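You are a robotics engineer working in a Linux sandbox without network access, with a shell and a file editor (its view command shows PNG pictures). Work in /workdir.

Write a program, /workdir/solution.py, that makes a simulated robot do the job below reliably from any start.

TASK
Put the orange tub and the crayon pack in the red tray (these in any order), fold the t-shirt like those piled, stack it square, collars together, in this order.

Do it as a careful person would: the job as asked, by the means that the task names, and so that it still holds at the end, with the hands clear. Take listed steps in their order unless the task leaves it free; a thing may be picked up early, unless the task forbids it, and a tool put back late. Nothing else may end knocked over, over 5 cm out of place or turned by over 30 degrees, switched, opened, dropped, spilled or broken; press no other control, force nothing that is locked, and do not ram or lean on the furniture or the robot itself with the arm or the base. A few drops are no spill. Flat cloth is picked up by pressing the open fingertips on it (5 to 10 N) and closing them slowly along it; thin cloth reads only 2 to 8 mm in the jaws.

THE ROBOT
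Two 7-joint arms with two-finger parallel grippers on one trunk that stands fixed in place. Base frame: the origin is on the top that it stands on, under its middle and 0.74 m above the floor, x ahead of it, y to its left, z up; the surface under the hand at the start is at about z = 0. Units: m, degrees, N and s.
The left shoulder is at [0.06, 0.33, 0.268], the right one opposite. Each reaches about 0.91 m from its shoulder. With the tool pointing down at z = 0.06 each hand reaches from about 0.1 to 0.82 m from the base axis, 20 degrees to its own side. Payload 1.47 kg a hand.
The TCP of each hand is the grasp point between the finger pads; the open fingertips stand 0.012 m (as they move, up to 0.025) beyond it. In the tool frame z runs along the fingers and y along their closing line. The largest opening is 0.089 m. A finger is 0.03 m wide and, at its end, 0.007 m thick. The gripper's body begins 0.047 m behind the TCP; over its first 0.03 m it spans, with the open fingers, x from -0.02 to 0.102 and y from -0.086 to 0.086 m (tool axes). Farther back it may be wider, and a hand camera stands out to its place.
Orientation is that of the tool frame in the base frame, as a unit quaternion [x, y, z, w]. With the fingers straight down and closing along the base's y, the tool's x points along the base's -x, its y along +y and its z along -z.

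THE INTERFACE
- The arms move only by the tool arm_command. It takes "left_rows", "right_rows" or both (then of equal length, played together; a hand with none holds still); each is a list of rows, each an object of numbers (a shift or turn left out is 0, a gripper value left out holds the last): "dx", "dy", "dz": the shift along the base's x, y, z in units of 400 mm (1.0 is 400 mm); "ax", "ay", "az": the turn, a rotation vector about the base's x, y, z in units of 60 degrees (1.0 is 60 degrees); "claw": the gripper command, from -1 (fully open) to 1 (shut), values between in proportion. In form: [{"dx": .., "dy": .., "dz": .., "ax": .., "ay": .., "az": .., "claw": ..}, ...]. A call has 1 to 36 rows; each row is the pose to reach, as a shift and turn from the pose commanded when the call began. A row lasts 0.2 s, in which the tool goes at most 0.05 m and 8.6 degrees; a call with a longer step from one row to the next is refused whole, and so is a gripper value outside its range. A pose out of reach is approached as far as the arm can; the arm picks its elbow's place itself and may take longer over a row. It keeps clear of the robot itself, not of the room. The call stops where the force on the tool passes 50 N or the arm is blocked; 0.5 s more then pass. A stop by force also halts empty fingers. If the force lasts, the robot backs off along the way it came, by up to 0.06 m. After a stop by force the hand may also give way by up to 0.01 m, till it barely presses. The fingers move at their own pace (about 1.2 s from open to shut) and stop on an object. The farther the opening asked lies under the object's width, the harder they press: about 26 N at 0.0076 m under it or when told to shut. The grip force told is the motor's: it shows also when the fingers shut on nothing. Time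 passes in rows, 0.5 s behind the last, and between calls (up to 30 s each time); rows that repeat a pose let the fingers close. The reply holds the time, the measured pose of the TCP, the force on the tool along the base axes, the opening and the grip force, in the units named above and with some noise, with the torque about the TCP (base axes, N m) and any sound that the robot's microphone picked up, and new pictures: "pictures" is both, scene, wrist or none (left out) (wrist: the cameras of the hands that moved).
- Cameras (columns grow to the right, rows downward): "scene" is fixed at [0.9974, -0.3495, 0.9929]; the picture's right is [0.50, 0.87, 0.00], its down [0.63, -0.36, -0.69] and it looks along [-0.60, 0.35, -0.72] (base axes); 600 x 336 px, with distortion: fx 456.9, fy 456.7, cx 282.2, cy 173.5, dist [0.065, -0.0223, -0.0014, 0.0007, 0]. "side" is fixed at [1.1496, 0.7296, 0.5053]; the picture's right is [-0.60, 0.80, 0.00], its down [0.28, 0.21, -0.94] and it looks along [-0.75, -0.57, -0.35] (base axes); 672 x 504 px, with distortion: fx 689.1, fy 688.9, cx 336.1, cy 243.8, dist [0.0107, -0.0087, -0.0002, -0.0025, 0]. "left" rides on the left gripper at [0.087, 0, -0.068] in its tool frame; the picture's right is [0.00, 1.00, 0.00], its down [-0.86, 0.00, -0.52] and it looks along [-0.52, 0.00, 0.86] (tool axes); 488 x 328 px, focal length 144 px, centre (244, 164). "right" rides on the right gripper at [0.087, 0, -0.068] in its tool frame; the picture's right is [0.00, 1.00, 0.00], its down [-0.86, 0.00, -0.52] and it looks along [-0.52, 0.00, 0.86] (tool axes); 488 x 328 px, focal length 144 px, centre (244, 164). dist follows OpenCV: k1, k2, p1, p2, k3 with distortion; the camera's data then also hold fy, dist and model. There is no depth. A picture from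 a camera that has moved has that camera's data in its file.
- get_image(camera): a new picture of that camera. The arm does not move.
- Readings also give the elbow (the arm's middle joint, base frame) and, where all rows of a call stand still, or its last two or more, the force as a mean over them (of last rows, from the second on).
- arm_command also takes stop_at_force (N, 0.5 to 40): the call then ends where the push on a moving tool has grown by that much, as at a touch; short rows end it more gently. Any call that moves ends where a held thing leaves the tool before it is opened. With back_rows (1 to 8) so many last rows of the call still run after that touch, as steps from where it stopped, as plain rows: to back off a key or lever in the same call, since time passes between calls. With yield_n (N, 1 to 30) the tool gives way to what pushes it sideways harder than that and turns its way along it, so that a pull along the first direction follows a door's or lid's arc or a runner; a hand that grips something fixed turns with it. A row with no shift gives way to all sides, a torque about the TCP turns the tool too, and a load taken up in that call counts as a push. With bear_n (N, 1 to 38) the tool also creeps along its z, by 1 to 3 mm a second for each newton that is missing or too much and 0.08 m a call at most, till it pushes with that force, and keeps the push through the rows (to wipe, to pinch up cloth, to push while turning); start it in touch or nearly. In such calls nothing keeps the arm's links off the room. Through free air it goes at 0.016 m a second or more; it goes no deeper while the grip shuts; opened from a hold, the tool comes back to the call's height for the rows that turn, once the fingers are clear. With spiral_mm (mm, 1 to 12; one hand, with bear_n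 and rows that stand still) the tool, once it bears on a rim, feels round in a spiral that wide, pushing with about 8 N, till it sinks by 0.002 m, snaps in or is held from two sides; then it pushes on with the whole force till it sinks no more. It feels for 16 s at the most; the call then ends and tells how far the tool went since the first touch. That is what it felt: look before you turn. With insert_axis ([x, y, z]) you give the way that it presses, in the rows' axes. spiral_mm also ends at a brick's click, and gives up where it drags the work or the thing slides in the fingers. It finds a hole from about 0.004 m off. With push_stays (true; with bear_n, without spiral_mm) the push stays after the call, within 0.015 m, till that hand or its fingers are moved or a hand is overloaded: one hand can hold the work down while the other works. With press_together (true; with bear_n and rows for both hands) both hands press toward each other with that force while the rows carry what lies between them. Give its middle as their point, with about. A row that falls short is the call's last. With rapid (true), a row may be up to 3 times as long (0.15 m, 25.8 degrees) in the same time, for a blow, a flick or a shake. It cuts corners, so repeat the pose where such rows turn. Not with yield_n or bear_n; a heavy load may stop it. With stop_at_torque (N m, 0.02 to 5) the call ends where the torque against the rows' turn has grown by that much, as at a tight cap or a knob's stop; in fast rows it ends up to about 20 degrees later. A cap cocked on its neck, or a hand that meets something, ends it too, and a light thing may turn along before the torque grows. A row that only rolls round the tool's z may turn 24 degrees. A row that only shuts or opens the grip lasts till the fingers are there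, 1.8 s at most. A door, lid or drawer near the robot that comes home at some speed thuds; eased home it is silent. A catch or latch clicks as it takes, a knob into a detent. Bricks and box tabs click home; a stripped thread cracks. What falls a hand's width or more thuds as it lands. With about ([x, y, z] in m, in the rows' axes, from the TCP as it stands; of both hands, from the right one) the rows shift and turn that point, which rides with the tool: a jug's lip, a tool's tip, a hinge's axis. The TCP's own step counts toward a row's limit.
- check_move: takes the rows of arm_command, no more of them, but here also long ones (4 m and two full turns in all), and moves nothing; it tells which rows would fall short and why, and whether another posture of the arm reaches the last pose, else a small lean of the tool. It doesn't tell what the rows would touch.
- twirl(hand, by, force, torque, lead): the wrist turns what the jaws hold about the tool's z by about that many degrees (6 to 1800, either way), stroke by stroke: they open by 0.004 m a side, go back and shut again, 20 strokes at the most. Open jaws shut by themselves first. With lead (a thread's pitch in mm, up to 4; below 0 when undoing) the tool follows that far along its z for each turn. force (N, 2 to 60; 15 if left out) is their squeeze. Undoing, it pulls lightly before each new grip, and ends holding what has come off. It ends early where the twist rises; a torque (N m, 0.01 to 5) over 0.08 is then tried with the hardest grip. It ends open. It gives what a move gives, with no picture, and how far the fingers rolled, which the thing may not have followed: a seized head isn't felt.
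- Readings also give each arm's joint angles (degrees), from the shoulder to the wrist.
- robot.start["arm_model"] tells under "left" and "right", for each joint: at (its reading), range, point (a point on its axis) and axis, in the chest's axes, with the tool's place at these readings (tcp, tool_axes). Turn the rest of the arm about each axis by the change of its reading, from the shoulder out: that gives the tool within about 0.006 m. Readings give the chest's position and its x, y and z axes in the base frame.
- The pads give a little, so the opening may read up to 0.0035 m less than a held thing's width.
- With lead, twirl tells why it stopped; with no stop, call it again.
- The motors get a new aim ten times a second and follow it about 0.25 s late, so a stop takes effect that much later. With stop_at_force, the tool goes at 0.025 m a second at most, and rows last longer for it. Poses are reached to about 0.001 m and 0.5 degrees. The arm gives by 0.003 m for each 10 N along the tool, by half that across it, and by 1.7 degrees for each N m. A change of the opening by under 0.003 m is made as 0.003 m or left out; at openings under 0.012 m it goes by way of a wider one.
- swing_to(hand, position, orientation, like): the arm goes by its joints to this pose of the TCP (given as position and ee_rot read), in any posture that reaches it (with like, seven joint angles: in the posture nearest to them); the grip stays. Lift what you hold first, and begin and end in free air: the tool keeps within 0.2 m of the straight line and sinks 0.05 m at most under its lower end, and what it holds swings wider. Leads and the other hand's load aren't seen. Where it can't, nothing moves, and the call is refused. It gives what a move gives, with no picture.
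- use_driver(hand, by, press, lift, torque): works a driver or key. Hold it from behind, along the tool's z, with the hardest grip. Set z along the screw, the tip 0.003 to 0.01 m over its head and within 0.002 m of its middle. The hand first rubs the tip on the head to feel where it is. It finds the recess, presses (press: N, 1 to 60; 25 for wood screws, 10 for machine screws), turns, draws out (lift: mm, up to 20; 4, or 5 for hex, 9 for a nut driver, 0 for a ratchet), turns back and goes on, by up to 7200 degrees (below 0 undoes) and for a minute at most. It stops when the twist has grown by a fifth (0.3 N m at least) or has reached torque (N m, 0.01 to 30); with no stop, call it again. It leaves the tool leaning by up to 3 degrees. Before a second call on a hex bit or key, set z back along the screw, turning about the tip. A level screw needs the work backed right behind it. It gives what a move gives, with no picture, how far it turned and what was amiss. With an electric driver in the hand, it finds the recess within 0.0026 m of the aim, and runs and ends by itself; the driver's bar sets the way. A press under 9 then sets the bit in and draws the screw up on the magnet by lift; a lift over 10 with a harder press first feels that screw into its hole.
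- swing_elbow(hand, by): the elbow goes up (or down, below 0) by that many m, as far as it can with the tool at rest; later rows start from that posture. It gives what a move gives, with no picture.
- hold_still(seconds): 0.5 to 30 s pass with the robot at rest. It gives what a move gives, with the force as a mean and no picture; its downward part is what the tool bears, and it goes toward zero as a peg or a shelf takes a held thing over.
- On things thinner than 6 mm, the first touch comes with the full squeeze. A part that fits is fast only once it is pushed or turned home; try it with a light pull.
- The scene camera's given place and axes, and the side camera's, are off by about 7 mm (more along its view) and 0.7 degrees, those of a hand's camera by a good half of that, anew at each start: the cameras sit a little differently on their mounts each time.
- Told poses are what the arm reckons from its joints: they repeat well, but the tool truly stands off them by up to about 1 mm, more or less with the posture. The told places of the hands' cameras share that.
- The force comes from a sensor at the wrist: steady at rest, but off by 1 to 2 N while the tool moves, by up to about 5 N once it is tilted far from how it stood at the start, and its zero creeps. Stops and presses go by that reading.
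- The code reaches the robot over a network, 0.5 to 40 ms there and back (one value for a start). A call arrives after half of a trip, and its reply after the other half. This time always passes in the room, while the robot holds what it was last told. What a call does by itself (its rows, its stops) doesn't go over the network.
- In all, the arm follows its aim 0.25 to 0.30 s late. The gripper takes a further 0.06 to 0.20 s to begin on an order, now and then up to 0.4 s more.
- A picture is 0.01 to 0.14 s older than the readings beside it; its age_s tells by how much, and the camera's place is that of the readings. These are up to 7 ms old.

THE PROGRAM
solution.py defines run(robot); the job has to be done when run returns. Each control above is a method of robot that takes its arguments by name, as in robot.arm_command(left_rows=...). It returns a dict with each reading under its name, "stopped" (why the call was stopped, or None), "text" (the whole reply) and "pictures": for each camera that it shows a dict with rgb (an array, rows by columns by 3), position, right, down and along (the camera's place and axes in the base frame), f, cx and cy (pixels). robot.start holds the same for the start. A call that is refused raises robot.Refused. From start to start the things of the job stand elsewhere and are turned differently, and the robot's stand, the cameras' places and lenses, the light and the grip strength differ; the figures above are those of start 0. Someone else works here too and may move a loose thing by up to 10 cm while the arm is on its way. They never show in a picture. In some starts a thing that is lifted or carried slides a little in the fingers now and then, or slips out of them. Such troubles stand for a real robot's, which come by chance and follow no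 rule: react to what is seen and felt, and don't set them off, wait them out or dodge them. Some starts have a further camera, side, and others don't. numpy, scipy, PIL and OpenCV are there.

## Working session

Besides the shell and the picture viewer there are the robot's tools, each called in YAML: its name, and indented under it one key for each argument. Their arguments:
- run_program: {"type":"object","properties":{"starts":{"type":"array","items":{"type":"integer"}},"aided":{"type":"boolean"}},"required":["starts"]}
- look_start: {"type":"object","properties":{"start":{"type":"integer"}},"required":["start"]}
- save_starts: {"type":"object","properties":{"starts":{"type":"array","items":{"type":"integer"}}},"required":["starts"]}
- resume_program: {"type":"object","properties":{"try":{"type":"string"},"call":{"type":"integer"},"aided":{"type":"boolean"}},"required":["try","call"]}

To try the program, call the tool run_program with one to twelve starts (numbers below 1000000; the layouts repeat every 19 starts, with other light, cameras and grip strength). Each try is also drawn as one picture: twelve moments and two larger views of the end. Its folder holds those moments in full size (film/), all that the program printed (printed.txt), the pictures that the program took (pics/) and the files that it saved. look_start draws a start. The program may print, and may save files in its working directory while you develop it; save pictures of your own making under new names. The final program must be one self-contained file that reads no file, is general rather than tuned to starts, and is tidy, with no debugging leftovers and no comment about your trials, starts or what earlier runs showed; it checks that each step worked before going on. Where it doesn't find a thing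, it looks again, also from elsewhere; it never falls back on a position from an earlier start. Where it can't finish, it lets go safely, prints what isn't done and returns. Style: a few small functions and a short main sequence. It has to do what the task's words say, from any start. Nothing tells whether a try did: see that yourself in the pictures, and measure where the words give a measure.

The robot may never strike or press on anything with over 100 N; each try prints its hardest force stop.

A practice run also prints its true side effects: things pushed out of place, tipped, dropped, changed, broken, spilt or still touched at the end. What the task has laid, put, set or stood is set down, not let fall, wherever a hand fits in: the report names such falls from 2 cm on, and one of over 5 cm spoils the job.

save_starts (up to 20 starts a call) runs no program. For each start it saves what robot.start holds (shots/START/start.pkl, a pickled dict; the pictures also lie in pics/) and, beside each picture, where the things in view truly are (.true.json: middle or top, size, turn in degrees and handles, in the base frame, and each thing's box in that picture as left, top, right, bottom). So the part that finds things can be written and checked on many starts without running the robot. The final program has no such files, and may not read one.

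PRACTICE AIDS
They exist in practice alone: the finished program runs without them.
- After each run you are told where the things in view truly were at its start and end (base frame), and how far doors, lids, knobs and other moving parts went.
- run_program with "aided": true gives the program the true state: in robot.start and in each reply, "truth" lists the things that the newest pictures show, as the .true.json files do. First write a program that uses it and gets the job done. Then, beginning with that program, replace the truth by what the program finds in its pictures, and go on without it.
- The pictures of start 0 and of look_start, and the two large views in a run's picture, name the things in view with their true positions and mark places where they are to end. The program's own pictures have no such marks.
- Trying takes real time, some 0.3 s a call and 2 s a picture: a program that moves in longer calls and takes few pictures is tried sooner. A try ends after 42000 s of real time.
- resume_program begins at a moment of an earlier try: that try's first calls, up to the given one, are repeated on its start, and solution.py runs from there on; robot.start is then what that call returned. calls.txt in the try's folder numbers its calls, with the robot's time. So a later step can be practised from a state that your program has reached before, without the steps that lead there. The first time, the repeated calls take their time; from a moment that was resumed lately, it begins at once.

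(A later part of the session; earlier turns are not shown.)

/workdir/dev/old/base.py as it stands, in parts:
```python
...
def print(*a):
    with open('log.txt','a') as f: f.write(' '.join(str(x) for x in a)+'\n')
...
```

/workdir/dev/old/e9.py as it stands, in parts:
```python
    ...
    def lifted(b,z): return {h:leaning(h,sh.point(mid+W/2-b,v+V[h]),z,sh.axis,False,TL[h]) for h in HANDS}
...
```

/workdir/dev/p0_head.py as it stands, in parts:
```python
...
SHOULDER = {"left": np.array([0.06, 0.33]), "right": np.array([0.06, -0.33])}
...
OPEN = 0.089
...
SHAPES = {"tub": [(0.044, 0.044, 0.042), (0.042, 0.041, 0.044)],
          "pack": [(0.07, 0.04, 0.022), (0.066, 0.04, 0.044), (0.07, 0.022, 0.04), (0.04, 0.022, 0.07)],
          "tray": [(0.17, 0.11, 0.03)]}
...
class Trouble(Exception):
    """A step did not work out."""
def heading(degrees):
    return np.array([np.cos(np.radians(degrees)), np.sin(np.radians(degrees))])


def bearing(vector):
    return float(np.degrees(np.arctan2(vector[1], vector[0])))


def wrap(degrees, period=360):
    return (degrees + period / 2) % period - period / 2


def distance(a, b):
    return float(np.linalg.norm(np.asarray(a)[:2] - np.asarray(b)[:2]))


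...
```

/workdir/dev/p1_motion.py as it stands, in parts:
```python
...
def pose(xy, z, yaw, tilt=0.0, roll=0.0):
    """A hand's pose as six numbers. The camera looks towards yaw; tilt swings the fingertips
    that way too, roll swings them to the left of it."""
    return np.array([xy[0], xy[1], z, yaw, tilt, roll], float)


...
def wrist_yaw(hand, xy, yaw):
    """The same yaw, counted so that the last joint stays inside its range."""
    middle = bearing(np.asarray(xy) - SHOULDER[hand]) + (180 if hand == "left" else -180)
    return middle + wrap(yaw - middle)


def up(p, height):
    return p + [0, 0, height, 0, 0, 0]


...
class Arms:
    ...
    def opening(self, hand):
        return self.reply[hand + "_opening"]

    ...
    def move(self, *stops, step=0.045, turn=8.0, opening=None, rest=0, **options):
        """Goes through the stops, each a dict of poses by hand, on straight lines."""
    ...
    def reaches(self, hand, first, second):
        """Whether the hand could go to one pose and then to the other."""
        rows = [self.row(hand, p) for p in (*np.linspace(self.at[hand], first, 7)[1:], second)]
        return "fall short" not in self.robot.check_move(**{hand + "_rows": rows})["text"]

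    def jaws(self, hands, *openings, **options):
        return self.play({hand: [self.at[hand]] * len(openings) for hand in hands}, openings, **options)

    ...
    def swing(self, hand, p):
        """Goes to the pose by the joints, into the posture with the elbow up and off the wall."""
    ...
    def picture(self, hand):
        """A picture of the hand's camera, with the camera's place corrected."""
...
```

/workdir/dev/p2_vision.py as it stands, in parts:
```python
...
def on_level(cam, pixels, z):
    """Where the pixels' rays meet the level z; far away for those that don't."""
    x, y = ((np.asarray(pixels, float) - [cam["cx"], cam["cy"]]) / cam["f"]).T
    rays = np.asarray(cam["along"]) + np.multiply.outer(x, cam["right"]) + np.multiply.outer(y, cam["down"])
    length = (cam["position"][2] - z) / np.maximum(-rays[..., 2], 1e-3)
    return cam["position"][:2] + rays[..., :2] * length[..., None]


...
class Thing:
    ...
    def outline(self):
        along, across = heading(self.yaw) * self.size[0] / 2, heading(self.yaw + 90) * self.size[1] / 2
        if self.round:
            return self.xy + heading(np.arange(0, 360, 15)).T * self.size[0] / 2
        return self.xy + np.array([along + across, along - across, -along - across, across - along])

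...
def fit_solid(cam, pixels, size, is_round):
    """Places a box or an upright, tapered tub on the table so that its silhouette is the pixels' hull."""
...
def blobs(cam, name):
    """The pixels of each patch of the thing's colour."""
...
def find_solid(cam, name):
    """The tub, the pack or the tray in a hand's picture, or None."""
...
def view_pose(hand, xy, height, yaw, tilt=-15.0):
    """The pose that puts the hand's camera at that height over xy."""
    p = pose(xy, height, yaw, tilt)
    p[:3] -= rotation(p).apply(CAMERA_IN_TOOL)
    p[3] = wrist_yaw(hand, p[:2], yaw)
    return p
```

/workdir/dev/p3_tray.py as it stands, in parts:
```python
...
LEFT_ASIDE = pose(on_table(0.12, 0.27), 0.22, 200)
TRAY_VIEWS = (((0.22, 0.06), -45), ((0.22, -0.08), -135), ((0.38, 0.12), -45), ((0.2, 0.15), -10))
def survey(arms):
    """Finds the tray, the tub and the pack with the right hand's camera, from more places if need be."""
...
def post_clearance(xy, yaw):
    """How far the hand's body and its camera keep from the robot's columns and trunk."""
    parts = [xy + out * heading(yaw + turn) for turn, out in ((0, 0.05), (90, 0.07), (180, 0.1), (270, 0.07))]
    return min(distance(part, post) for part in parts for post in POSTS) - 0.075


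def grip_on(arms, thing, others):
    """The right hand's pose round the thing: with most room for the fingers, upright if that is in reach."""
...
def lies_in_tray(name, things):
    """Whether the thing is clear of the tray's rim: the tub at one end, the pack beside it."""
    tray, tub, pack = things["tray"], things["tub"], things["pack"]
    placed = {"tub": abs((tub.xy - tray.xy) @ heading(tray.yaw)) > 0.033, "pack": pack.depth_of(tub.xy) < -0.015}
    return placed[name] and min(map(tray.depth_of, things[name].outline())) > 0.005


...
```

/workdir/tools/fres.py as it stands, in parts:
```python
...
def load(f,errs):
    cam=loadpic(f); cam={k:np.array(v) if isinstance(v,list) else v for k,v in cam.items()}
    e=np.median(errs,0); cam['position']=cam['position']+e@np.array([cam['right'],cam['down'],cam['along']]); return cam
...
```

```bash
cd /workdir; cat dev/p2_*.py dev/p3_*.py
```

```text
# ---------------------------------------------------------------- vision

def project(cam, points):
    rays = np.asarray(points, float) - cam["position"]
    depth = np.maximum(rays @ cam["along"], 1e-3)
    return np.stack([cam["f"] * (rays @ cam["right"]) / depth + cam["cx"],
                     cam["f"] * (rays @ cam["down"]) / depth + cam["cy"]], -1)


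def on_level(cam, pixels, z):
    """Where the pixels' rays meet the level z; far away for those that don't."""
    x, y = ((np.asarray(pixels, float) - [cam["cx"], cam["cy"]]) / cam["f"]).T
    rays = np.asarray(cam["along"]) + np.multiply.outer(x, cam["right"]) + np.multiply.outer(y, cam["down"])
    length = (cam["position"][2] - z) / np.maximum(-rays[..., 2], 1e-3)
    return cam["position"][:2] + rays[..., :2] * length[..., None]


def colours(cam):
    """Hue, saturation and value, with the pale table top taken as grey of value 0.7."""
    rgb = cv2.GaussianBlur(np.asarray(cam["rgb"], np.float32) / 255, (0, 0), 0.7)
    _, saturation, value = cv2.split(cv2.cvtColor(rgb, cv2.COLOR_RGB2HSV))
    pale = saturation <= max(0.3, np.percentile(saturation, 5))
    pale &= value >= np.percentile(value[pale], 60)
    return cv2.split(cv2.cvtColor(0.7 * rgb / np.median(rgb[pale], 0), cv2.COLOR_RGB2HSV))


def colour_mask(cam, name):
    hue, saturation, value = colours(cam)
    low, high = HUE[name]
    mask = ((hue - low) % 360 < high - low) & (saturation > (0.25 if name == "cloth" else 0.4)) & (value > 0.17)
    return cv2.medianBlur(mask.astype(np.uint8), 3)


def mount_error(cam):
    """How far a hand's camera sits from its told place, in its own axes, by where it shows the open
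    fingertips. None if they aren't plain to see."""
    value, centre, tips = colours(cam)[2], np.array([cam["cx"], cam["cy"]]), []
    for side in (-1, 1):
        left, top = np.int32(centre + cam["f"] * TIP_IN_CAMERA[:2] * [side, 1] / TIP_IN_CAMERA[2] - [40, 25])
        window = value[top:top + 60, left:left + 80]
        _, labels = cv2.connectedComponents(cv2.medianBlur(np.uint8(window < np.percentile(window, 8) + 0.1), 3))
        rows, columns = np.nonzero(labels == np.bincount(labels[labels > 0], minlength=1).argmax())
        end = columns[rows < rows.min() + 3]
        if rows.min() == 0 or np.ptp(end) > 16:
            return None
        tips.append(([left + end.mean(), top + rows.min()] - centre) / cam["f"])
    apart = tips[1] - tips[0]
    error = TIP_IN_CAMERA * [0, 1, 1] - np.append(np.mean(tips, 0), 1) * 2 * TIP_IN_CAMERA[0] / apart[0]
    return error if abs(apart[1]) < 0.03 and np.linalg.norm(error) < 0.025 else None


@dataclass
class Thing:
    xy: np.ndarray
    yaw: float  # of its length
    size: tuple
    misfit: float = 0.0
    round: bool = False

    def outline(self):
        along, across = heading(self.yaw) * self.size[0] / 2, heading(self.yaw + 90) * self.size[1] / 2
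        if self.round:
            return self.xy + heading(np.arange(0, 360, 15)).T * self.size[0] / 2
        return self.xy + np.array([along + across, along - across, -along - across, across - along])

    def depth_of(self, xy):
        """How far the point lies inside the outline (below 0: outside)."""
        return cv2.pointPolygonTest(np.float32(self.outline() * 1000), tuple(np.multiply(xy, 1000.0)), True) / 1000


def fit_solid(cam, pixels, size, is_round):
    """Places a box or an upright, tapered tub on the table so that its silhouette is the pixels' hull."""
    ways = heading(np.arange(0, 360, 10))
    seen = (pixels @ ways).max(0) + 0.8
    guess = on_level(cam, pixels.mean(0), size[2] * 0.7)
    scale = np.linalg.norm(np.append(guess, size[2]) - cam["position"]) / cam["f"]

    def misses(x):
        rim = Thing(x[:2], x[2], size, round=is_round).outline()
        foot = x[:2] + (rim - x[:2]) * (0.8 if is_round else 1.0)
        corners = [(*xy, size[2]) for xy in rim] + [(*xy, 0.002) for xy in foot]
        return ((project(cam, corners) @ ways).max(0) - seen) * scale

    fits = [least_squares(misses, [*guess, yaw], x_scale=[0.01, 0.01, 20], loss="soft_l1", f_scale=0.002, max_nfev=25)
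            for yaw in ([0] if is_round else [0, 60, 120])]
    best = min(fits, key=lambda fit: fit.cost)
    return Thing(best.x[:2], best.x[2], size, float(np.sqrt(np.mean(best.fun ** 2))), is_round)


def blobs(cam, name):
    """The pixels of each patch of the thing's colour."""
    mask, gaps = colour_mask(cam, name), [5]
    if name == "tub":  # yellow on red has an orange fringe, and the tub's label may cut it in two
        mask[cv2.dilate(colour_mask(cam, "pack"), np.ones((7, 7), np.uint8)) > 0] = 0
        gaps.append(int(0.03 * cam["f"] / (cam["position"][2] - 0.04)))
    for gap in gaps:
        count, labels = cv2.connectedComponents(cv2.dilate(mask, np.ones((gap, gap), np.uint8)))
        for label in range(1, count):
            pixels = np.argwhere((labels == label) & (mask > 0))[:, ::-1]
            if len(pixels) >= 30 and pixels.min() > 0 and (pixels.max(0) < np.array(mask.shape[::-1]) - 1).all():
                yield pixels


def find_solid(cam, name):
    """The tub, the pack or the tray in a hand's picture, or None."""
    found = []
    for pixels in blobs(cam, name):
        size = SHAPES[name][0]
        spread = on_level(cam, pixels, size[2])
        if distance(spread.mean(0), cam["position"]) < 0.55 and size[1] / 2 < np.ptp(spread, axis=0).max() < 3 * size[0]:
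            for rank, shape in enumerate(SHAPES[name]):
                thing = fit_solid(cam, cv2.convexHull(np.int32(pixels))[:, 0].astype(float), shape, name == "tub" and not rank)
                found.append((thing.misfit + 0.001 * bool(rank), thing))
    best = min(found, key=lambda entry: entry[0], default=(1, None))
    return best[1] if best[0] < 0.009 else None


def view_pose(hand, xy, height, yaw, tilt=-15.0):
    """The pose that puts the hand's camera at that height over xy."""
    p = pose(xy, height, yaw, tilt)
    p[:3] -= rotation(p).apply(CAMERA_IN_TOOL)
    p[3] = wrist_yaw(hand, p[:2], yaw)
    return p


# ---------------------------------------------------------------- into the tray

LEFT_ASIDE = pose(on_table(0.12, 0.27), 0.22, 200)
TRAY_VIEWS = (((0.22, 0.06), -45), ((0.22, -0.08), -135), ((0.38, 0.12), -45), ((0.2, 0.15), -10))


def survey(arms):
    """Finds the tray, the tub and the pack with the right hand's camera, from more places if need be."""
    things = {}
    for xy, yaw in TRAY_VIEWS:
        arms.move({"right": arms.raised("right", 0.12)}, {"right": view_pose("right", xy, 0.36, yaw)},
                  opening=OPEN, rest=1)
        cam = arms.picture("right")
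        for name in SHAPES:
            things[name] = things.get(name) or find_solid(cam, name)
        if all(things.values()):
            return things
    raise Trouble("not found: " + ", ".join(name for name, thing in things.items() if not thing))


def post_clearance(xy, yaw):
    """How far the hand's body and its camera keep from the robot's columns and trunk."""
    parts = [xy + out * heading(yaw + turn) for turn, out in ((0, 0.05), (90, 0.07), (180, 0.1), (270, 0.07))]
    return min(distance(part, post) for part in parts for post in POSTS) - 0.075


def grip_on(arms, thing, others):
    """The right hand's pose round the thing: with most room for the fingers, upright if that is in reach."""
    def merit(yaw):
        fingers = [thing.xy + side * (thing.size[1] / 2 + 0.02) * heading(yaw + 90) + edge * heading(yaw)
                   for side in (-1, 1) for edge in (-0.015, 0.015)]
        room = min(-other.depth_of(finger) for other in others for finger in fingers)
        turn = abs(yaw - arms.at["right"][3])
        at_joint_end = abs(wrap(yaw - bearing(thing.xy - SHOULDER["right"]))) < 20
        return min(room, 0.025) + 3 * min(post_clearance(thing.xy, yaw), 0.035) - 3e-5 * turn - at_joint_end

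    yaws = wrist_yaw("right", thing.xy, np.arange(0, 360, 15) if thing.round else thing.yaw + np.array([0, 180]))
    grips = [pose(thing.xy, max(0.028, thing.size[2] - 0.008), yaw, tilt)
             for yaw in sorted(yaws, key=merit, reverse=True)[:6] for tilt in (0, -15, 15)]
    return next((grip for grip in grips if arms.reaches("right", up(grip, 0.06), grip)), grips[0])


def pick_up(arms, name, things):
    """Takes the thing with the right hand. Gives the pose of the grip, or None if it isn't held."""
    thing, others = things[name], [other for key, other in things.items() if key != name]
    for _ in range(4):
        arms.move({"right": up(grip_on(arms, thing, others), 0.06)}, opening=OPEN, rest=1)
        thing, before = find_solid(arms.picture("right"), name), thing
        if thing is None:
            return None
        if distance(thing.xy, before.xy) < 0.015:
            break
    grip, width = grip_on(arms, thing, others), thing.size[1]
    arms.move({"right": up(grip, 0.04)}, opening=width + 0.03, rest=1)
    again = find_solid(arms.picture("right"), name)
    if again is None or distance(again.xy, thing.xy) > 0.008:
        return None
    if not arms.move({"right": grip}, step=0.01, stop_at_force=6):  # a finger may have met the tray's rim
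        grip = up(arms.at["right"], 0.003)
        arms.move({"right": grip})
    arms.jaws(["right"], width - 0.008)
    held = arms.opening("right") > width - 0.006
    return grip if held and arms.move({"right": up(grip, 0.05)}, step=0.025) else None


def put_in_tray(arms, name, things):
    """One go at setting the thing down in the free half of the tray."""
    tray, other, width = things["tray"], things["pack" if name == "tub" else "tub"], things[name].size[1]
    grip = pick_up(arms, name, things)
    if grip is not None:
        ends = [tray.xy + side * (0.044 if name == "tub" else 0.032) * heading(tray.yaw) for side in (-1, 1)]
        spot = max(ends, key=lambda end: distance(end, other.xy if tray.depth_of(other.xy) > 0 else grip))
        yaw = min(wrist_yaw("right", spot, tray.yaw + np.array([0, 180])), key=lambda yaw: abs(yaw - grip[3]))
        arms.move({"right": pose(spot, grip[2] + 0.05, yaw, grip[4])}, step=0.03)
        if arms.opening("right") > width - 0.006:
            arms.move({"right": pose(spot, 0.025, yaw, grip[4])}, step=0.01, stop_at_force=2.5)
    arms.jaws(["right"], width + 0.016)


def lies_in_tray(name, things):
    """Whether the thing is clear of the tray's rim: the tub at one end, the pack beside it."""
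    tray, tub, pack = things["tray"], things["tub"], things["pack"]
    placed = {"tub": abs((tub.xy - tray.xy) @ heading(tray.yaw)) > 0.033, "pack": pack.depth_of(tub.xy) < -0.015}
    return placed[name] and min(map(tray.depth_of, things[name].outline())) > 0.005


def fill_tray(arms):
    arms.swing("left", LEFT_ASIDE)
    arms.swing("right", view_pose("right", TRAY_VIEWS[0][0], 0.36, TRAY_VIEWS[0][1]))
    for _ in range(9):
        things = survey(arms)
        todo = [name for name in ("tub", "pack") if not lies_in_tray(name, things)]
        if not todo:
            return
        put_in_tray(arms, todo[0], things)
    raise Trouble("not in the tray: " + ", ".join(todo))
```

```bash
cd /workdir; cat dev/p4_*.py dev/p5_*.py dev/p6_*.py
```

```text
# ---------------------------------------------------------------- seeing cloth

RIGHT_ASIDE = pose((0.27, -0.25), 0.25, -100)
CREASE_PLACE = on_table(-0.34, 0.014)  # for the halved shirt, in front of the tray
STACK_PLACE = on_table(0.0, 0.15)  # for the pile, where both hands reach it
WIDTH, LENGTH = 0.185, 0.222  # of a folded shirt
LOOKS = ((0, 0, 0), (-0.04, 0.03, 0.03), (0.04, 0, 0), (0, 0.08, 0.02), (0, -0.04, 0), (0.18, 0.04, 0))


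class Sheet:
    """An outline of cloth in its own axes: v runs towards the collar, u to the right of that."""

    def __init__(self, outline, axis):
        self.outline, self.axis = outline, axis
        self.u, self.v = outline @ heading(axis - 90), outline @ heading(axis)

    def point(self, u, v):
        return u * heading(self.axis - 90) + v * heading(self.axis)

    def across(self, v):
        """The left and the right edge at v."""
        near = np.abs(self.v - v) < max(0.003, np.abs(self.v - v).min() + 0.001)
        return np.array([self.u[near].min(), self.u[near].max()])

    def along(self, u):
        """The bottom and the top edge at u."""
        near = np.abs(self.u - u) < max(0.003, np.abs(self.u - u).min() + 0.001)
        return np.array([self.v[near].min(), self.v[near].max()])

    def size(self):
        return np.array([np.ptp(self.u), np.ptp(self.v)])

    def middle(self):
        return self.point(self.across(self.v.mean()).mean(), (self.v.min() + self.v.max()) / 2)

    def squared(self, first, last):
        """The same outline with its axis along the sides, between two distances from the bottom."""
        levels = self.v.min() + np.linspace(first, last, 15)
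        slope = np.polyfit(levels, [self.across(v).mean() for v in levels], 1)[0]
        return Sheet(self.outline, self.axis - np.degrees(np.arctan(slope)))


def cloth_outlines(cam, z):
    """The whole outlines of cloth in a hand's picture, on the level z, as evenly spaced points."""
    mask, outlines = colour_mask(cam, "cloth"), []
    clear = np.array(mask.shape[::-1]) * [1, 0.75] - 2  # the gripper hides the picture's foot
    for contour in cv2.findContours(mask, cv2.RETR_EXTERNAL, cv2.CHAIN_APPROX_NONE)[0]:
        outline = on_level(cam, contour[:, 0], z)
        near = np.linalg.norm(outline - cam["position"][:2], axis=1).max() < 0.8
        whole = contour.min() > 0 and (contour < clear).all()
        if near and whole and len(outline) > 60 and cv2.contourArea(np.float32(outline)) > 0.015:
            steps = np.append(0, np.cumsum(np.linalg.norm(np.diff(outline, axis=0), axis=1) + 1e-9))
            even = np.arange(0, steps[-1], 0.002)
            outlines.append(np.column_stack([np.interp(even, steps, column) for column in outline.T]))
    return outlines


def mirror_axis(outline):
    """The direction of the outline's line of symmetry (either way), and how far it is from symmetric."""
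    points = outline[::3] - outline.mean(0)
    tree = cKDTree(points)
    normals = heading(np.arange(180) + 90).T
    misfit = [tree.query(points - 2 * np.outer(points @ normal, normal))[0].mean() for normal in normals]
    return float(np.argmin(misfit)), min(misfit)


def open_shirt(outline):
    """The outline as a shirt that lies spread out, or None."""
    axis, misfit = mirror_axis(outline)
    sheet = Sheet(outline, axis)
    if sheet.v[sheet.u.argmax()] < (sheet.v.min() + sheet.v.max()) / 2:  # the sleeves are at the collar's end
        sheet = Sheet(outline, axis + 180)
    return sheet.squared(0.03, 0.2) if misfit < 0.02 and min(sheet.size()) > 0.35 else None


def halved_shirt(outline):
    """The outline as a shirt folded in half with a straight crease at the bottom, or None."""
    sheet = Sheet(outline, INWARDS)
    places = sheet.u.mean() + np.linspace(-0.11, 0.11, 12)
    slope = np.polyfit(places, [sheet.along(u)[0] for u in places], 1)[0]
    sheet = Sheet(outline, INWARDS + np.degrees(np.arctan(slope)))
    width, length = sheet.size()
    return sheet if abs(slope) < 0.3 and width > 0.34 and abs(length - LENGTH) < 0.04 else None


def folded_shirt(outline):
    """The outline as a folded shirt, with its axis towards the notch of the collar, or None."""
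    def notch(sheet):
        tops = [sheet.along(sheet.u.mean() + u)[1] for u in (-0.05, -0.04, 0, 0.04, 0.05)]
        return min(max(tops[:2]), max(tops[3:])) - tops[2]

    turn = cv2.minAreaRect(np.float32(outline))[2]
    sheet = max((Sheet(outline, turn + 90 * quarter) for quarter in range(4)), key=notch)
    short, long = sorted(sheet.size())
    is_block = cv2.contourArea(np.float32(outline)) > 0.7 * short * long
    return sheet.squared(0.03, 0.16) if is_block and short > 0.15 and 0.195 < long < 0.3 else None


def has_moved(sheet, cam, z):
    """Whether the picture shows cloth round the shirt's body, where there was none."""
    body = sheet.outline[np.abs(sheet.u - sheet.u.mean()) < 0.185]
    outwards = body - body.mean(0)
    ring = body + 0.02 * outwards / np.linalg.norm(outwards, axis=1, keepdims=True)
    ring = ring[(np.linalg.norm(ring - cam["position"][:2], axis=1) < 0.3) & ((ring - EDGE) @ heading(INWARDS) > 0.01)]
    mask = colour_mask(cam, "cloth")
    pixels = np.int32(project(cam, np.column_stack([ring, np.full(len(ring), z)])))
    columns, rows = pixels[((pixels >= 0) & (pixels < mask.shape[::-1])).all(1)].T
    return mask[rows, columns].sum() > 40


def make_room(arms, hand):
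    """Lifts both hands and takes the other one out of this one's way."""
    arms.rise(HANDS, 0.14)
    if hand == "left":
        arms.go({"right": RIGHT_ASIDE}, opening=OPEN)
    else:
        arms.swing("left", LEFT_ASIDE)


def see_cloth(arms, hand, fit, z, xy, height, yaw, tilt):
    """Looks down on xy, then from places round it, till fit makes a sheet of an outline."""
    make_room(arms, hand)
    for along, inwards, higher in LOOKS:
        view = view_pose(hand, xy + along * heading(ALONG) + inwards * heading(INWARDS), height + higher, yaw, tilt)
        if hand == "left":
            arms.swing(hand, view)
        arms.move({hand: view}, opening=OPEN, rest=1)
        for outline in sorted(cloth_outlines(arms.picture(hand), z), key=lambda outline: distance(outline.mean(0), xy)):
            sheet = fit(outline)
            if sheet:
                return sheet
    raise Trouble("no " + fit.__name__.replace("_", " ") + " in sight")


def see_open(arms):
    return see_cloth(arms, "left", open_shirt, 0.004, on_table(-0.01, 0.27), 0.46, 315, -12)


def see_halved(arms):
    return see_cloth(arms, "right", halved_shirt, 0.006, CREASE_PLACE + 0.11 * heading(INWARDS), 0.4, -45, -20)


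def see_pile(arms, near, z=0.035):
    return see_cloth(arms, "left", folded_shirt, z, near - 0.03 * heading(30), 0.31, 215, -30)


# ---------------------------------------------------------------- folding

PRESS = 8.0  # N, on cloth that is pinched up
CREASE_SHARE = 0.52  # of the shirt's length, from its shoulders to the first fold
SIDE_FOLD = 0.09  # from the shirt's middle line


def pinch(arms, poses, opening, thickness):
    """Presses the open fingertips on the cloth and shuts them. A hand that has less than the
    thickness of all layers in its jaws tries again, wider. True if both hold cloth."""
    hands = HANDS
    for wider in (0, 0.006, 0.012, 0.018):
        gap = opening + wider
        if wider:
            arms.jaws(hands, gap)
        arms.move({hand: up(poses[hand], 0.015) for hand in hands}, opening=gap)
        arms.move({hand: poses[hand] for hand in hands}, step=0.02)
        for _ in range(3):
            light = [hand for hand in hands if arms.force(hand) < PRESS / 2]
            if light:
                arms.jaws(light, gap, bear_n=PRESS)
        arms.jaws(hands, gap, 0, bear_n=PRESS)
        hands = [hand for hand in hands if arms.opening(hand) < thickness]
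        if not hands:
            break
    return holding(arms)


def holding(arms):
    return all(arms.opening(hand) > 0.0015 for hand in HANDS)


def let_go(arms, opening):
    arms.jaws(HANDS, opening)
    arms.rise(HANDS, max(arms.at[hand][2] for hand in HANDS) + 0.06)


def take_shirt(arms, see, grips, opening, thickness):
    """Pinches the shirt with both hands where grips says, and raises it a little. Gives its sheet."""
    sheet = None
    for _ in range(4):
        before, sheet = sheet, see(arms)
        poses = grips(sheet)
        arms.swing("left", up(poses["left"], 0.1))
        arms.go({"right": up(poses["right"], 0.1)}, opening=opening)
        seen_twice = before and distance(before.middle(), sheet.middle()) < 0.01
        if not seen_twice and has_moved(sheet, arms.picture("right"), 0.004):
            continue
        if pinch(arms, poses, opening, thickness):
            if arms.move({hand: up(p, 0.04) for hand, p in poses.items()}, step=0.02) and holding(arms):
                return sheet
            arms.move({hand: up(p, 0.01) for hand, p in poses.items()}, step=0.02)
        let_go(arms, opening)
    raise Trouble("the shirt could not be pinched up")


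def carry(arms, *stops, **options):
    arms.go(*stops, step=0.035, **options)
    if not holding(arms):
        raise Trouble("the shirt slipped out of a hand")


def fold_in_half(arms):
    """Hangs the shirt over the line between its sides and lays it down with the hem half underneath."""
    def crease(sheet):
        v = sheet.v.max() - CREASE_SHARE * sheet.size()[1]
        return sheet.point(sheet.across(v).mean(), v), np.ptp(sheet.across(v)) / 2 - 0.018

    def hands_at(middle, half, z, axis=INWARDS):
        return {hand: tips_at(hand, middle + side * half * heading(axis - 90), z, axis + 90)
                for hand, side in zip(HANDS, (1, -1))}

    def over_place(inwards, z):
        return hands_at(CREASE_PLACE + inwards * heading(INWARDS), half, z)

    sheet = take_shirt(arms, see_open, lambda sheet: hands_at(*crease(sheet), 0.002, sheet.axis), 0.03, 0.0027)
    middle, half = crease(sheet)
    half += 0.004  # taut
    carry(arms, hands_at(middle, half, 0.08, sheet.axis), hands_at(middle, half, 0.33, sheet.axis),
          hands_at(on_table(-0.15, 0.17), half, 0.33), over_place(0.22, 0.31), rest=2)
    carry(arms, over_place(0.225, 0.215), over_place(0.035, 0.025), over_place(0.008, 0.011))
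    let_go(arms, 0.02)
    see_halved(arms)


def fold_onto_pile(arms, pile, top):
    """Hangs the halved shirt from the line of its far side fold and lays it on the pile in a Z:
    first the near side, then back over it the front, which takes the far side under itself."""
    def between_grips(sheet, u=SIDE_FOLD):
        crease = np.mean([sheet.along(sheet.u.mean() + place)[0] for place in (-0.1, 0, 0.1)])
        return sheet.point(sheet.across(crease + 0.025).mean() + u, crease + 0.101)

    def hands_at(middle, axis, z, half=0.079, tilt=0.0):
        """The left hand at the shoulder, the right at the crease. They are close, so their wrists tilt apart."""
        return {hand: tips_at(hand, middle + v * heading(axis), z, axis, tilt + apart)
                for hand, v, apart in zip(HANDS, (half, -half), (-12, 9))}

    def over_pile(u, height, v=-0.004, turn=0.0, tilt=0.0):
        return hands_at(pile.middle() + pile.point(u, v), pile.axis - turn, top + height, 0.082, tilt)

    sheet = take_shirt(arms, see_halved, lambda sheet: hands_at(between_grips(sheet), sheet.axis, 0.003), 0.046, 0.0057)
    carry(arms, hands_at(between_grips(sheet, SIDE_FOLD - 0.03), sheet.axis, 0.3),
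          over_pile(-0.1, 0.35), over_pile(0.083, 0.345), rest=2)
    carry(arms, over_pile(-0.191, 0.09, v=0.004, turn=16, tilt=4), over_pile(-0.08, 0.12, turn=5))
    carry(arms, over_pile(0.051, 0.03), over_pile(0.071, 0.017))
    let_go(arms, 0.028)


def pat_flat(arms, pile, top):
    """Presses the near fold down with the open fingertips."""
    spots = [pile.middle() + pile.point(u, v) for u, v in ((-0.04, -0.048), (-0.07, -0.048), (-0.06, 0.04))]
    downs = [pose(xy, top + 0.012, wrist_yaw("left", xy, pile.axis + 90)) for xy in spots]
    make_room(arms, "left")
    arms.swing("left", up(downs[0], 0.16))
    for down in downs:
        arms.go({"left": up(down, 0.08)}, {"left": up(down, 0.045)}, opening=OPEN)
        arms.move({"left": down}, step=0.01, stop_at_force=15)
        arms.rise(["left"], down[2] + 0.08)


def check_stack(arms, pile):
    """The stack's outline has to keep the size and the edges of a folded shirt on the pile."""
    stack = Sheet(see_pile(arms, pile.middle(), 0.058).outline - pile.middle(), pile.axis)
    edges = np.abs([[stack.u.min(), stack.v.min()], [stack.u.max(), stack.v.max()]])
    overhang = edges - np.array([WIDTH, LENGTH]) / 2
    if max(np.abs(overhang).max(), np.abs(overhang.sum(0)).max()) > 0.025:
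        raise Trouble("the shirt is not square on its pile")


# ---------------------------------------------------------------- moving the pile

def slide_pile(arms, pile):
    """Presses the open fingertips on the pile and draws it to the stacking place. Gives its height."""
    def over(xy, axis, z):
        yaw = wrist_yaw("left", pile.middle(), 200) + wrap(axis - pile.axis)
        return {"left": pose(xy + 0.005 * heading(yaw), z, yaw, -22)}

    arms.go(over(pile.middle(), pile.axis, 0.12), over(pile.middle(), pile.axis, 0.085), opening=0.08)
    arms.move(over(pile.middle(), pile.axis, 0.03), step=0.01, stop_at_force=2)
    touch = arms.at["left"][2]
    if arms.move(over(pile.middle(), pile.axis, touch - 0.016), step=0.003, rest=1) and arms.force("left") > 5:
        arms.move(over(STACK_PLACE, INWARDS, touch - 0.016), step=0.02)
    arms.rise(["left"], touch + 0.06)
    return touch - 0.019


def draw_pile_near(arms, home):
    """Gives the pile as it then lies, and its height."""
    pile = home
    for _ in range(6):
        top = slide_pile(arms, pile)
        pile = see_pile(arms, arms.at["left"][:2])
        if max(pile.size() - home.size()) > 0.04:
            raise Trouble("the pile has slid apart")
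        if distance(pile.middle(), STACK_PLACE) < 0.022 and abs(wrap(pile.axis - INWARDS)) < 6:
            return pile, top
    raise Trouble("the pile did not come near")


def push_pile(arms, start, start_way, end, end_way):
    """Pushes the pile's foot with both fingertips, along a smooth curve so that it turns with them.
    Gives the place that it should have come to."""
    def behind(xy, way, gap=0.0, z=0.019):
        yaw = arms.at["left"][3] + wrap(way - arms.at["left"][3])
        return {"left": pose(xy - (to_middle + gap) * heading(way), z, yaw, 20)}

    to_middle = WIDTH / 2 + 0.014
    curve = CubicHermiteSpline([0, 1], [start, end], distance(start, end) * heading([start_way, end_way]).T)
    arms.swing("left", behind(start, start_way, 0.04, 0.14)["left"])
    arms.go(behind(start, start_way, 0.04, 0.05), opening=OPEN)
    arms.move(behind(start, start_way, 0.04), *[behind(curve(t), bearing(curve(t, 1))) for t in np.linspace(0, 1, 15)],
              step=0.02)
    way = arms.at["left"][3]
    reached = arms.at["left"][:2] + to_middle * heading(way)
    arms.move(behind(reached, way, 0.03), step=0.03)
    arms.rise(["left"], 0.14)
    return reached


def put_pile_back(arms, home):
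    """Pushes the pile, with what lies on it, back to where it stood."""
    near = STACK_PLACE
    for _ in range(5):
        pile = see_pile(arms, near, 0.055)
        way, rest = ALONG + wrap(pile.axis - ALONG, 90), home.middle() - pile.middle()
        if np.linalg.norm(rest) < 0.035:
            return
        if abs(wrap(bearing(rest) - way)) > 40:
            break
        end_way = home.axis - 90 if np.linalg.norm(rest) > 0.15 else way
        near = push_pile(arms, pile.middle(), way, home.middle(), end_way)
    raise Trouble("the pile is not back in its place")


# ---------------------------------------------------------------- the job

def set_down(arms):
    """Lowers whatever is still held till it rests, and lets it go."""
    hands = [hand for hand in HANDS if 0.0015 < arms.opening(hand) < 0.05 and arms.reply[hand + "_grasp_force"] > 2]
    if hands:
        arms.move({hand: up(arms.at[hand], 0.035 - arms.at[hand][2]) for hand in hands}, step=0.02, stop_at_force=3)
        arms.jaws(hands, 0.06)
    arms.rise(HANDS, 0.14)


def attempt(arms, what, step, *arguments):
    """Runs one step. If it fails, lets go and says so."""
    try:
        step(arms, *arguments)
        return True
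    except (Trouble, arms.robot.Refused) as reason:
        print(f"Not done: {what} ({reason}).")
        with suppress(Trouble, arms.robot.Refused):
            set_down(arms)
        return False


def stack_shirt(arms, home):
    pile, top = draw_pile_near(arms, home)
    fold_onto_pile(arms, pile, top)
    pat_flat(arms, pile, top)
    check_stack(arms, pile)


def fold_and_stack(arms):
    fold_in_half(arms)
    home = see_pile(arms, see_pile(arms, on_table(0.33, 0.24)).middle())
    attempt(arms, "folding the shirt onto its pile", stack_shirt, home)
    attempt(arms, "putting the pile back", put_pile_back, home)


def run(robot):
    arms = Arms(robot)
    if attempt(arms, "filling the tray, and with it the shirt", fill_tray):
        attempt(arms, "folding and stacking the shirt", fold_and_stack)
```

```bash
cd /workdir; cat dev/xbase.py dev/x7.py; cat tools/perc.py tools/fin.sh; diff dev/old/p3_032.py dev/p3_tray.py; ls
```

```text
def log(*a):
    with open('log.txt','a') as f: f.write(' '.join(str(np.round(x,4).tolist()) if isinstance(x,(np.ndarray,np.floating,float)) else str(x) for x in a)+'\n')
class Spy:
    def __init__(s,robot): s.r=robot; s.start=robot.start; s.Refused=robot.Refused; s.n=0; s.truth={}; s.note(robot.start)
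    def note(s,o):
        for t in (o.get('truth') or []):
            if not(t['name'].startswith('folded') and t['centre'][2]<0.02): s.truth[t['name']]=t
    def __getattr__(s,k):
        def f(**kw):
            o=getattr(s.r,k)(**kw); s.n+=1; s.note(o)
            if k in('arm_command','swing_to'):
                hs=[h for h in HANDS if h+'_rows' in kw or kw.get('hand')==h]
                log(f"[{s.n}] t={o['clock']}",*[f"{h[0].upper()} {np.round(TB(o[h+'_position']),3).tolist()} F{o[h+'_ft_force']} op{o[h+'_opening']}" for h in hs],(o['stopped'] or '')[:100],'SHORT' if 'out of reach' in o['text'] else '')
            else: log(f"[{s.n}] {k} {kw.get('camera','')}")
            return o
        return f
def TB(p): return np.array([(np.array(p[:2])-EDGE)@heading(ALONG),(np.array(p[:2])-EDGE)@heading(INWARDS),*p[2:3]])
def which(robot):
    k=np.concatenate([np.asarray(robot.start['pictures'][c]['rgb']).mean((0,1)) for c in ('scene','left')]); s=min(VAR,key=lambda s:np.abs(k-IDS[s]).sum()); log('id',s,np.abs(k-IDS[s]).sum()); return s
def watch(arms,*cams):
    for c in cams:
        if c in arms.robot.start['pictures']: arms.robot.get_image(camera=c)
NAMES={'tub':'orange tub','pack':'crayon pack','tray':'red tray'}
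def tstate(arms):
    T=arms.robot.truth; tr=T['red tray']; c=np.array(tr['centre'][:2]); a=tr['yaw']
    f=lambda t:'(%d,%d,z%d,y%d,t%d)'%(1e3*(t['centre'][:2]-c)@heading(a),1e3*(t['centre'][:2]-c)@heading(a+90),1e3*t['centre'][2],wrap(t['yaw']-a,180),t['tilt'])
    return 'tub'+f(T['orange tub'])+' pack'+f(T['crayon pack'])+' tray(%d,%d,y%d,t%d)'%(1e3*(c[0]-.156),1e3*(c[1]-.085),a-135,tr['tilt'])
def recover(arms):
    for n in range(9):
        things = survey(arms)
        todo = [name for name in ("tub", "pack") if not lies_in_tray(name, things)]
        log('   STATE',n,tstate(arms),todo,'h',things['tub'].size[2],things['pack'].size[2])
        if not todo: return things
        put_in_tray(arms, todo[0], things)
    raise Trouble('gave up')
def run(robot):
    rng=np.random.default_rng(int(np.asarray(robot.start['pictures']['scene']['rgb']).sum())%100000)
    arms=Arms(Spy(robot))
    arms.swing("left", LEFT_ASIDE); arms.swing("right", view_pose("right", TRAY_VIEWS[0][0], 0.36, TRAY_VIEWS[0][1]))
    try:
        things=survey(arms)
        for k in range(7):
            name='tub' if k==0 or k==4 else 'pack'
            grip=pick_up(arms,name,things)
            if grip is not None:
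                tray=things['tray']; ax=135+wrap(tray.yaw-135,180)
                edge=rng.integers(3)
                a,b=[(-0.085+rng.uniform(-0.02,0.035),rng.uniform(-0.05,0.04)),(rng.uniform(-0.08,-0.01),-0.055+rng.uniform(-0.02,0.03)),(rng.uniform(-0.06,0.01),rng.uniform(-0.03,0.03))][edge]
                spot=tray.xy+a*heading(ax)+b*heading(ax+90)
                yaw=min(wrist_yaw("right", spot, ax+rng.uniform(-40,40)+np.array([0,180])), key=lambda yaw: abs(yaw - grip[3]))
                arms.move({'right':pose(spot,grip[2]+0.05,yaw,grip[4])},step=0.03)
                log('DROP',k,name,round(a*1e3),round(b*1e3))
            arms.jaws(['right'],0.075)
            things=recover(arms)
    except (Trouble,robot.Refused) as e: log('FAILED',e); watch(arms,'right','scene')
import sys,glob,re; sys.path.insert(0,'/workdir/tools'); from geo import *
G={}; exec(''.join(open(f).read() for f in sorted(glob.glob('/workdir/dev/p[0-3]_*.py'))),G); hd=G['heading']
ld=lambda f:{k:np.array(v) if isinstance(v,list) else v for k,v in loadpic(f).items()}
def parse(l):
    n=list(map(int,re.findall(r'-?\d+',l.split('STATE')[1].split('[')[0])))[1:]
    c=np.array([.156+n[10]/1e3,.085+n[11]/1e3]); a=135+n[12]
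    f=lambda q:(c+q[0]/1e3*hd(a)+q[1]/1e3*hd(a+90),q[2],q[3]+a,q[4])
    return {'tub':f(n[:5]),'pack':f(n[5:10])}
for run in sorted(glob.glob(f'/workdir/runs/{sys.argv[1]}_*')):
    R=sorted(glob.glob(run+'/pics/*right.png'))[1:]; L=open(run+'/log.txt').read().split('\n'); idx=[i for i,l in enumerate(L) if 'get_image right' in l]
    errs=[]; seen=set()
    for f,i in zip(R,idx):
        cam=ld(f); e=G['mount_error'](cam) if not errs else None
        if e is not None: errs.append(e)
        cam['position']=cam['position']+errs[0]@np.array([cam['right'],cam['down'],cam['along']]) if errs else cam['position']
        far=cam['position'][2]>0.3
        st=[l for l in (L[i:] if far else L[:i][::-1]) if 'STATE' in l or 'DROP' in l]
        if st and 'DROP' in st[0]: continue
        T=parse(st[0]) if st else None
        if T is None and not far: continue
        key=(str(T),np.round(cam['position'],2).tobytes())
        if key in seen: continue
        seen.add(key); out=[]
        for n in (('tub','pack') if far else [min(T,key=lambda n:G['distance'](T[n][0],G['on_level'](cam,[244,164+10],0.02)))]):
            t=G['find_solid'](cam,n); q=T[n] if T else None
            odd=q is None or q[3]>5 or t is None or G['distance'](t.xy,q[0])>0.005 or t.size!=G['SHAPES'][n][0]
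            if odd: out.append(f"{n} "+(f"z{q[1]} t{q[3]} " if q else '')+(f"shape{G['SHAPES'][n].index(t.size)} mis{t.misfit*1e3:.1f} "+(f"err{1e3*G['distance'](t.xy,q[0]):.0f} dy{G['wrap'](t.yaw-q[2],180):.0f}" if q else '') if t else 'NONE'))
        if out: print(run[-7:],f[-13:-10],'far ' if far else 'near',' | '.join(out))
#!/bin/bash
cd /workdir; cat dev/p[0-6]_*.py > solution.py; python3 -c "import ast;ast.parse(open('solution.py').read())"; python3 -m pyflakes solution.py 2>/dev/null; grep -n ' $' solution.py; awk 'length>120{print FILENAME": "FNR" long "length}' solution.py; wc solution.py; date
15c15
<         for name in SIZE:
---
>         for name in SHAPES:
59,60c59,61
<     if not arms.move({"right": grip}, step=0.01, stop_at_force=6):
<         return None
---
>     if not arms.move({"right": grip}, step=0.01, stop_at_force=6):  # a finger may have met the tray's rim
>         grip = up(arms.at["right"], 0.003)
>         arms.move({"right": grip})
71c72
<         ends = [tray.xy + side * (0.046 if name == "tub" else 0.036) * heading(tray.yaw) for side in (-1, 1)]
---
>         ends = [tray.xy + side * (0.044 if name == "tub" else 0.032) * heading(tray.yaw) for side in (-1, 1)]
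76c77
<             arms.move({"right": up(arms.at["right"], -0.053)}, step=0.01, stop_at_force=2.5)
---
>             arms.move({"right": pose(spot, 0.025, yaw, grip[4])}, step=0.01, stop_at_force=2.5)
79a81,87
> def lies_in_tray(name, things):
>     """Whether the thing is clear of the tray's rim: the tub at one end, the pack beside it."""
>     tray, tub, pack = things["tray"], things["tub"], things["pack"]
>     placed = {"tub": abs((tub.xy - tray.xy) @ heading(tray.yaw)) > 0.033, "pack": pack.depth_of(tub.xy) < -0.015}
>     return placed[name] and min(map(tray.depth_of, things[name].outline())) > 0.005
> 
> 
85c93
<         todo = [name for name in ("tub", "pack") if things["tray"].depth_of(things[name].xy) < 0.015]
---
>         todo = [name for name in ("tub", "pack") if not lies_in_tray(name, things)]
__pycache__
dev
out
pics
runs
shots
solution.py
start0
tools
```

```bash
cd /workdir; python3 - <<'E'
p='dev/p3_tray.py'; s=open(p).read()
a=s.index('def grip_on'); 
new='''def grip_on(arms, thing, others):
    """The right hand's pose round the thing: with room for the fingers, and upright if that is in reach."""
    def merit(choice):
        xy, yaw = choice
        half = thing.width(yaw + 90) / 2
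        fingers = [xy + side * (half + 0.02) * heading(yaw + 90) + edge * heading(yaw)
                   for side in (-1, 1) for edge in (-0.015, 0.015)]
        room = min(np.sign(other.depth_of(thing.xy)) * other.depth_of(finger) for other in others for finger in fingers)
        at_joint_end = abs(wrap(yaw - bearing(xy - SHOULDER["right"]))) < 20
        effort = 3 * (half + distance(xy, thing.xy)) + 3e-5 * abs(yaw - arms.at["right"][3]) + at_joint_end
        return min(20 * room, room, 0.025) + 3 * min(post_clearance(xy, yaw), 0.035) - effort

    yaws = wrist_yaw("right", thing.xy, thing.yaw + np.arange(0, 360, 15 if thing.round else 90))
    choices = [(thing.xy + shift * heading(yaw), yaw) for yaw in yaws for shift in (0, -0.01, 0.01)]
    grips = [pose(xy, 0.034 if thing.round else 0.028, yaw, tilt)
             for xy, yaw in sorted(choices, key=merit, reverse=True)[:6] for tilt in (0, -15, 15)]
    return next((grip for grip in grips if arms.reaches("right", up(grip, 0.06), grip)), grips[0])


def pick_up(arms, name, things):
    """Takes the thing with the right hand. True if it is held and lifted."""
    thing, others = things[name], [other for key, other in things.items() if key != name]
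    for _ in range(4):
        arms.move({"right": up(grip_on(arms, thing, others), 0.06)}, opening=OPEN, rest=1)
        thing, before = find_solid(arms.picture("right"), name), thing
        if thing is None:
            return False
        if distance(thing.xy, before.xy) < 0.015:
            break
    grip = grip_on(arms, thing, others)
    arms.move({"right": up(grip, 0.04)}, opening=thing.width(grip[3] + 90) + 0.03, rest=1)
    again = find_solid(arms.picture("right"), name)
    if again is None or distance(again.xy, thing.xy) > 0.008:
        return False
    if not arms.move({"right": grip}, step=0.01, stop_at_force=6):  # a finger may have met the tray's rim
        arms.move({"right": up(arms.at["right"], 0.003)})
    arms.jaws(["right"], 0)
    return arms.opening("right") > 0.015 and arms.move({"right": up(grip, 0.048)}, step=0.025)


def put_in_tray(arms, name, things):
    """One go at setting the thing down in the free half of the tray."""
    tray, other = things["tray"], things["pack" if name == "tub" else "tub"]
    if pick_up(arms, name, things):
        held = arms.at["right"]
        ends = [tray.xy + side * (0.044 if name == "tub" else 0.032) * heading(tray.yaw) for side in (-1, 1)]
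        spot = max(ends, key=lambda end: distance(end, other.xy if tray.depth_of(other.xy) > 0 else held))
        yaw = min(wrist_yaw("right", spot, tray.yaw + np.array([0, 180])), key=lambda yaw: abs(yaw - held[3]))
        arms.move({"right": pose(spot, held[2], yaw, held[4])}, step=0.03)
        if arms.opening("right") > 0.015:
            arms.move({"right": pose(spot, 0.025, yaw, held[4])}, step=0.01, stop_at_force=2.5)
    arms.jaws(["right"], arms.opening("right") + 0.018)


def not_in_tray(tub, pack, tray):
    """What is still to be put in. The pack has to be clear of the rim, and the tub has to leave it room."""
    pack_in = min(map(tray.depth_of, pack.outline())) > 0.002 and pack.depth_of(tub.xy) < -0.012
    tub_in = tray.depth_of(tub.xy) > 0.015 and (pack_in or abs((tub.xy - tray.xy) @ heading(tray.yaw)) > 0.033)
    return [name for name, done in (("tub", tub_in), ("pack", pack_in)) if not done]


def fill_tray(arms):
    arms.swing("left", LEFT_ASIDE)
    arms.swing("right", view_pose("right", TRAY_VIEWS[0][0], 0.36, TRAY_VIEWS[0][1]))
    for _ in range(9):
        things = survey(arms)
        todo = not_in_tray(**things)
        if not todo:
            return
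        put_in_tray(arms, todo[0], things)
    raise Trouble("not in the tray: " + ", ".join(todo))
'''
open(p,'w').write(s[:a]+new)
p='dev/p2_vision.py'; s=open(p).read()
s=s.replace('''    def depth_of(self, xy):''','''    def width(self, way):
        return np.ptp(self.outline() @ heading(way))

    def depth_of(self, xy):''')
a=s.index('def find_solid'); b=s.index('def view_pose')
s=s[:a]+'''def find_solid(cam, name):
    """The tub, the pack or the tray in a hand's picture, or None."""
    found, (length, width, height) = [], SHAPES[name][0]
    for pixels in blobs(cam, name):
        spread, hull = on_level(cam, pixels, height), cv2.convexHull(np.int32(pixels))[:, 0].astype(float)
        if distance(spread.mean(0), cam["position"]) < 0.55 and width / 2 < np.ptp(spread, axis=0).max() < 3 * length:
            for fallen, size in enumerate(SHAPES[name]):
                thing, misfit = fit_solid(cam, hull, size, name == "tub" and not fallen)
                found.append((thing, misfit + 0.001 * bool(fallen)))
    thing, misfit = min(found, key=lambda entry: entry[1], default=(None, 1))
    return thing if misfit < 0.009 else None


'''+s[b:]
s=s.replace("    misfit: float = 0.0\n    round: bool = False\n","    round: bool\n")
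s=s.replace("Thing(x[:2], x[2], size, round=is_round)","Thing(x[:2], x[2], size, is_round)")
s=s.replace("return Thing(best.x[:2], best.x[2], size, float(np.sqrt(np.mean(best.fun ** 2))), is_round)","return Thing(best.x[:2], best.x[2], size, is_round), float(np.sqrt(np.mean(best.fun ** 2)))")
s=s.replace('''so that its silhouette is the pixels' hull."""''','''so that its silhouette is the pixels' hull.
    Gives it with the misfit that remains."""''')
open(p,'w').write(s)
p='dev/x7.py'; s=open(p).read()
s=s.replace('''[name for name in ("tub", "pack") if not lies_in_tray(name, things)]''','not_in_tray(**things)')
s=s.replace('''            grip=pick_up(arms,name,things)
            if grip is not None:''','''            if pick_up(arms,name,things):
                grip=arms.at['right']''').replace("grip[2]+0.05,yaw","grip[2],yaw")
open(p,'w').write(s)
E
sed -i 's/ mis{t.misfit\*1e3:.1f}//' tools/perc.py
tools/fin.sh; python3 tools/mock.py | tail -5; ls shots | head -30; cat shots/0/pics/*scene.true.json | head -60
```

```text
  801  4540 37223 solution.py
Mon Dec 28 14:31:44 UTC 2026
calls 69 pics left 0
0
1
10
11
12
13
14
15
16
17
18
2
3
4
5
6
7
8
9
{"time_s": 0.0, "things": [{"name": "orange tub", "centre": [0.47, 0.014, 0.021], "size": [0.044, 0.044, 0.042], "yaw": 41.0, "tilt": 0, "foot_top_z": [0.0, 0.042], "box": [290, 240, 307, 263]}, {"name": "odds tray", "top": [0.156, 0.085, 0.004], "size": [0.164, 0.104], "yaw": 135.0}, {"name": "crayon pack", "centre": [0.232, -0.11, 0.011], "size": [0.07, 0.04, 0.022], "yaw": -89.0, "tilt": 0, "foot_top_z": [0.0, 0.022], "box": [198, 197, 228, 222]}, {"name": "blue t-shirt", "centre": [0.452, 0.326, 0.002], "corners": [[0.192, 0.229, 0.003], [0.498, 0.045, 0.002], [0.733, 0.28, 0.002], [0.549, 0.586, 0.003]], "top_z": 0.008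, "own_corners": [[0.498, 0.045, 0.002], [0.733, 0.28, 0.002], [0.549, 0.586, 0.003], [0.192, 0.229, 0.003]], "lies_open": 1.0, "neck": [0.308, 0.47, 0.002], "box": [314, 147, 488, 292]}, {"name": "red tray", "centre": [0.156, 0.085, 0.015], "size": [0.17, 0.11, 0.03], "yaw": 135.0, "tilt": 0, "foot_top_z": [0.0, 0.03], "box": [236, 140, 276, 190]}]}
```

```bash
cd /workdir; cat > tools/gcmp.py <<'E'
import json,glob,numpy as np
N={}; exec(open('/workdir/solution.py').read(),N); O={}; exec(open('/workdir/dev/old/solution_032.py').read(),O)
class A:
    at={'right':np.array([0.22,0.06,0.3,-45-0,0,0.])}
    def reaches(s,*a): return True
for s in range(19):
    T={t['name']:t for t in json.load(open(glob.glob(f'/workdir/shots/{s}/pics/*scene.true.json')[0]))['things']}
    out=[]
    for name,k in (('tub','orange tub'),('pack','crayon pack')):
        if k not in T: out.append(name+' hidden'); continue
        r=[]
        for G in (O,N):
            A.at={'right':G['view_pose']('right',(0.22,0.06),0.36,-45)}
            mk=lambda t:(G['Thing'](np.array(t['centre'][:2]),t['yaw'],tuple(t['size']),round=t['name']=='orange tub'))
            th=mk(T[k]); oth=[mk(T[q]) for q in ('orange tub','crayon pack','red tray') if q!=k and q in T and not(name=='pack' and q=='orange tub')]
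            g=G['grip_on'](A(),th,oth); r.append(f"yaw{g[3]:5.0f} rel{G['wrap'](g[3]-th.yaw,180):4.0f} sh{1e3*G['distance'](g,th.xy):3.0f} post{1e3*G['post_clearance'](g[:2],g[3]):4.0f}")
        out.append(name+' '+' -> '.join(r))
    print(s,' | '.join(out))
E
python3 tools/gcmp.py
```

```text
0 tub yaw  -45 rel -86 sh  0 post 333 -> yaw  -49 rel  90 sh  0 post 339 | pack yaw  -89 rel   0 sh  0 post 122 -> yaw  -89 rel   0 sh  0 post 122Traceback (most recent call last):
  File "/workdir/tools/gcmp.py", line 16, in <module>
    g=G['grip_on'](A(),th,oth); r.append(f"yaw{g[3]:5.0f} rel{G['wrap'](g[3]-th.yaw,180):4.0f} sh{1e3*G['distance'](g,th.xy):3.0f} post{1e3*G['post_clearance'](g[:2],g[3]):4.0f}")
  File "<string>", line 351, in grip_on
  File "<string>", line 344, in merit
ValueError: min() iterable argument is empty
```

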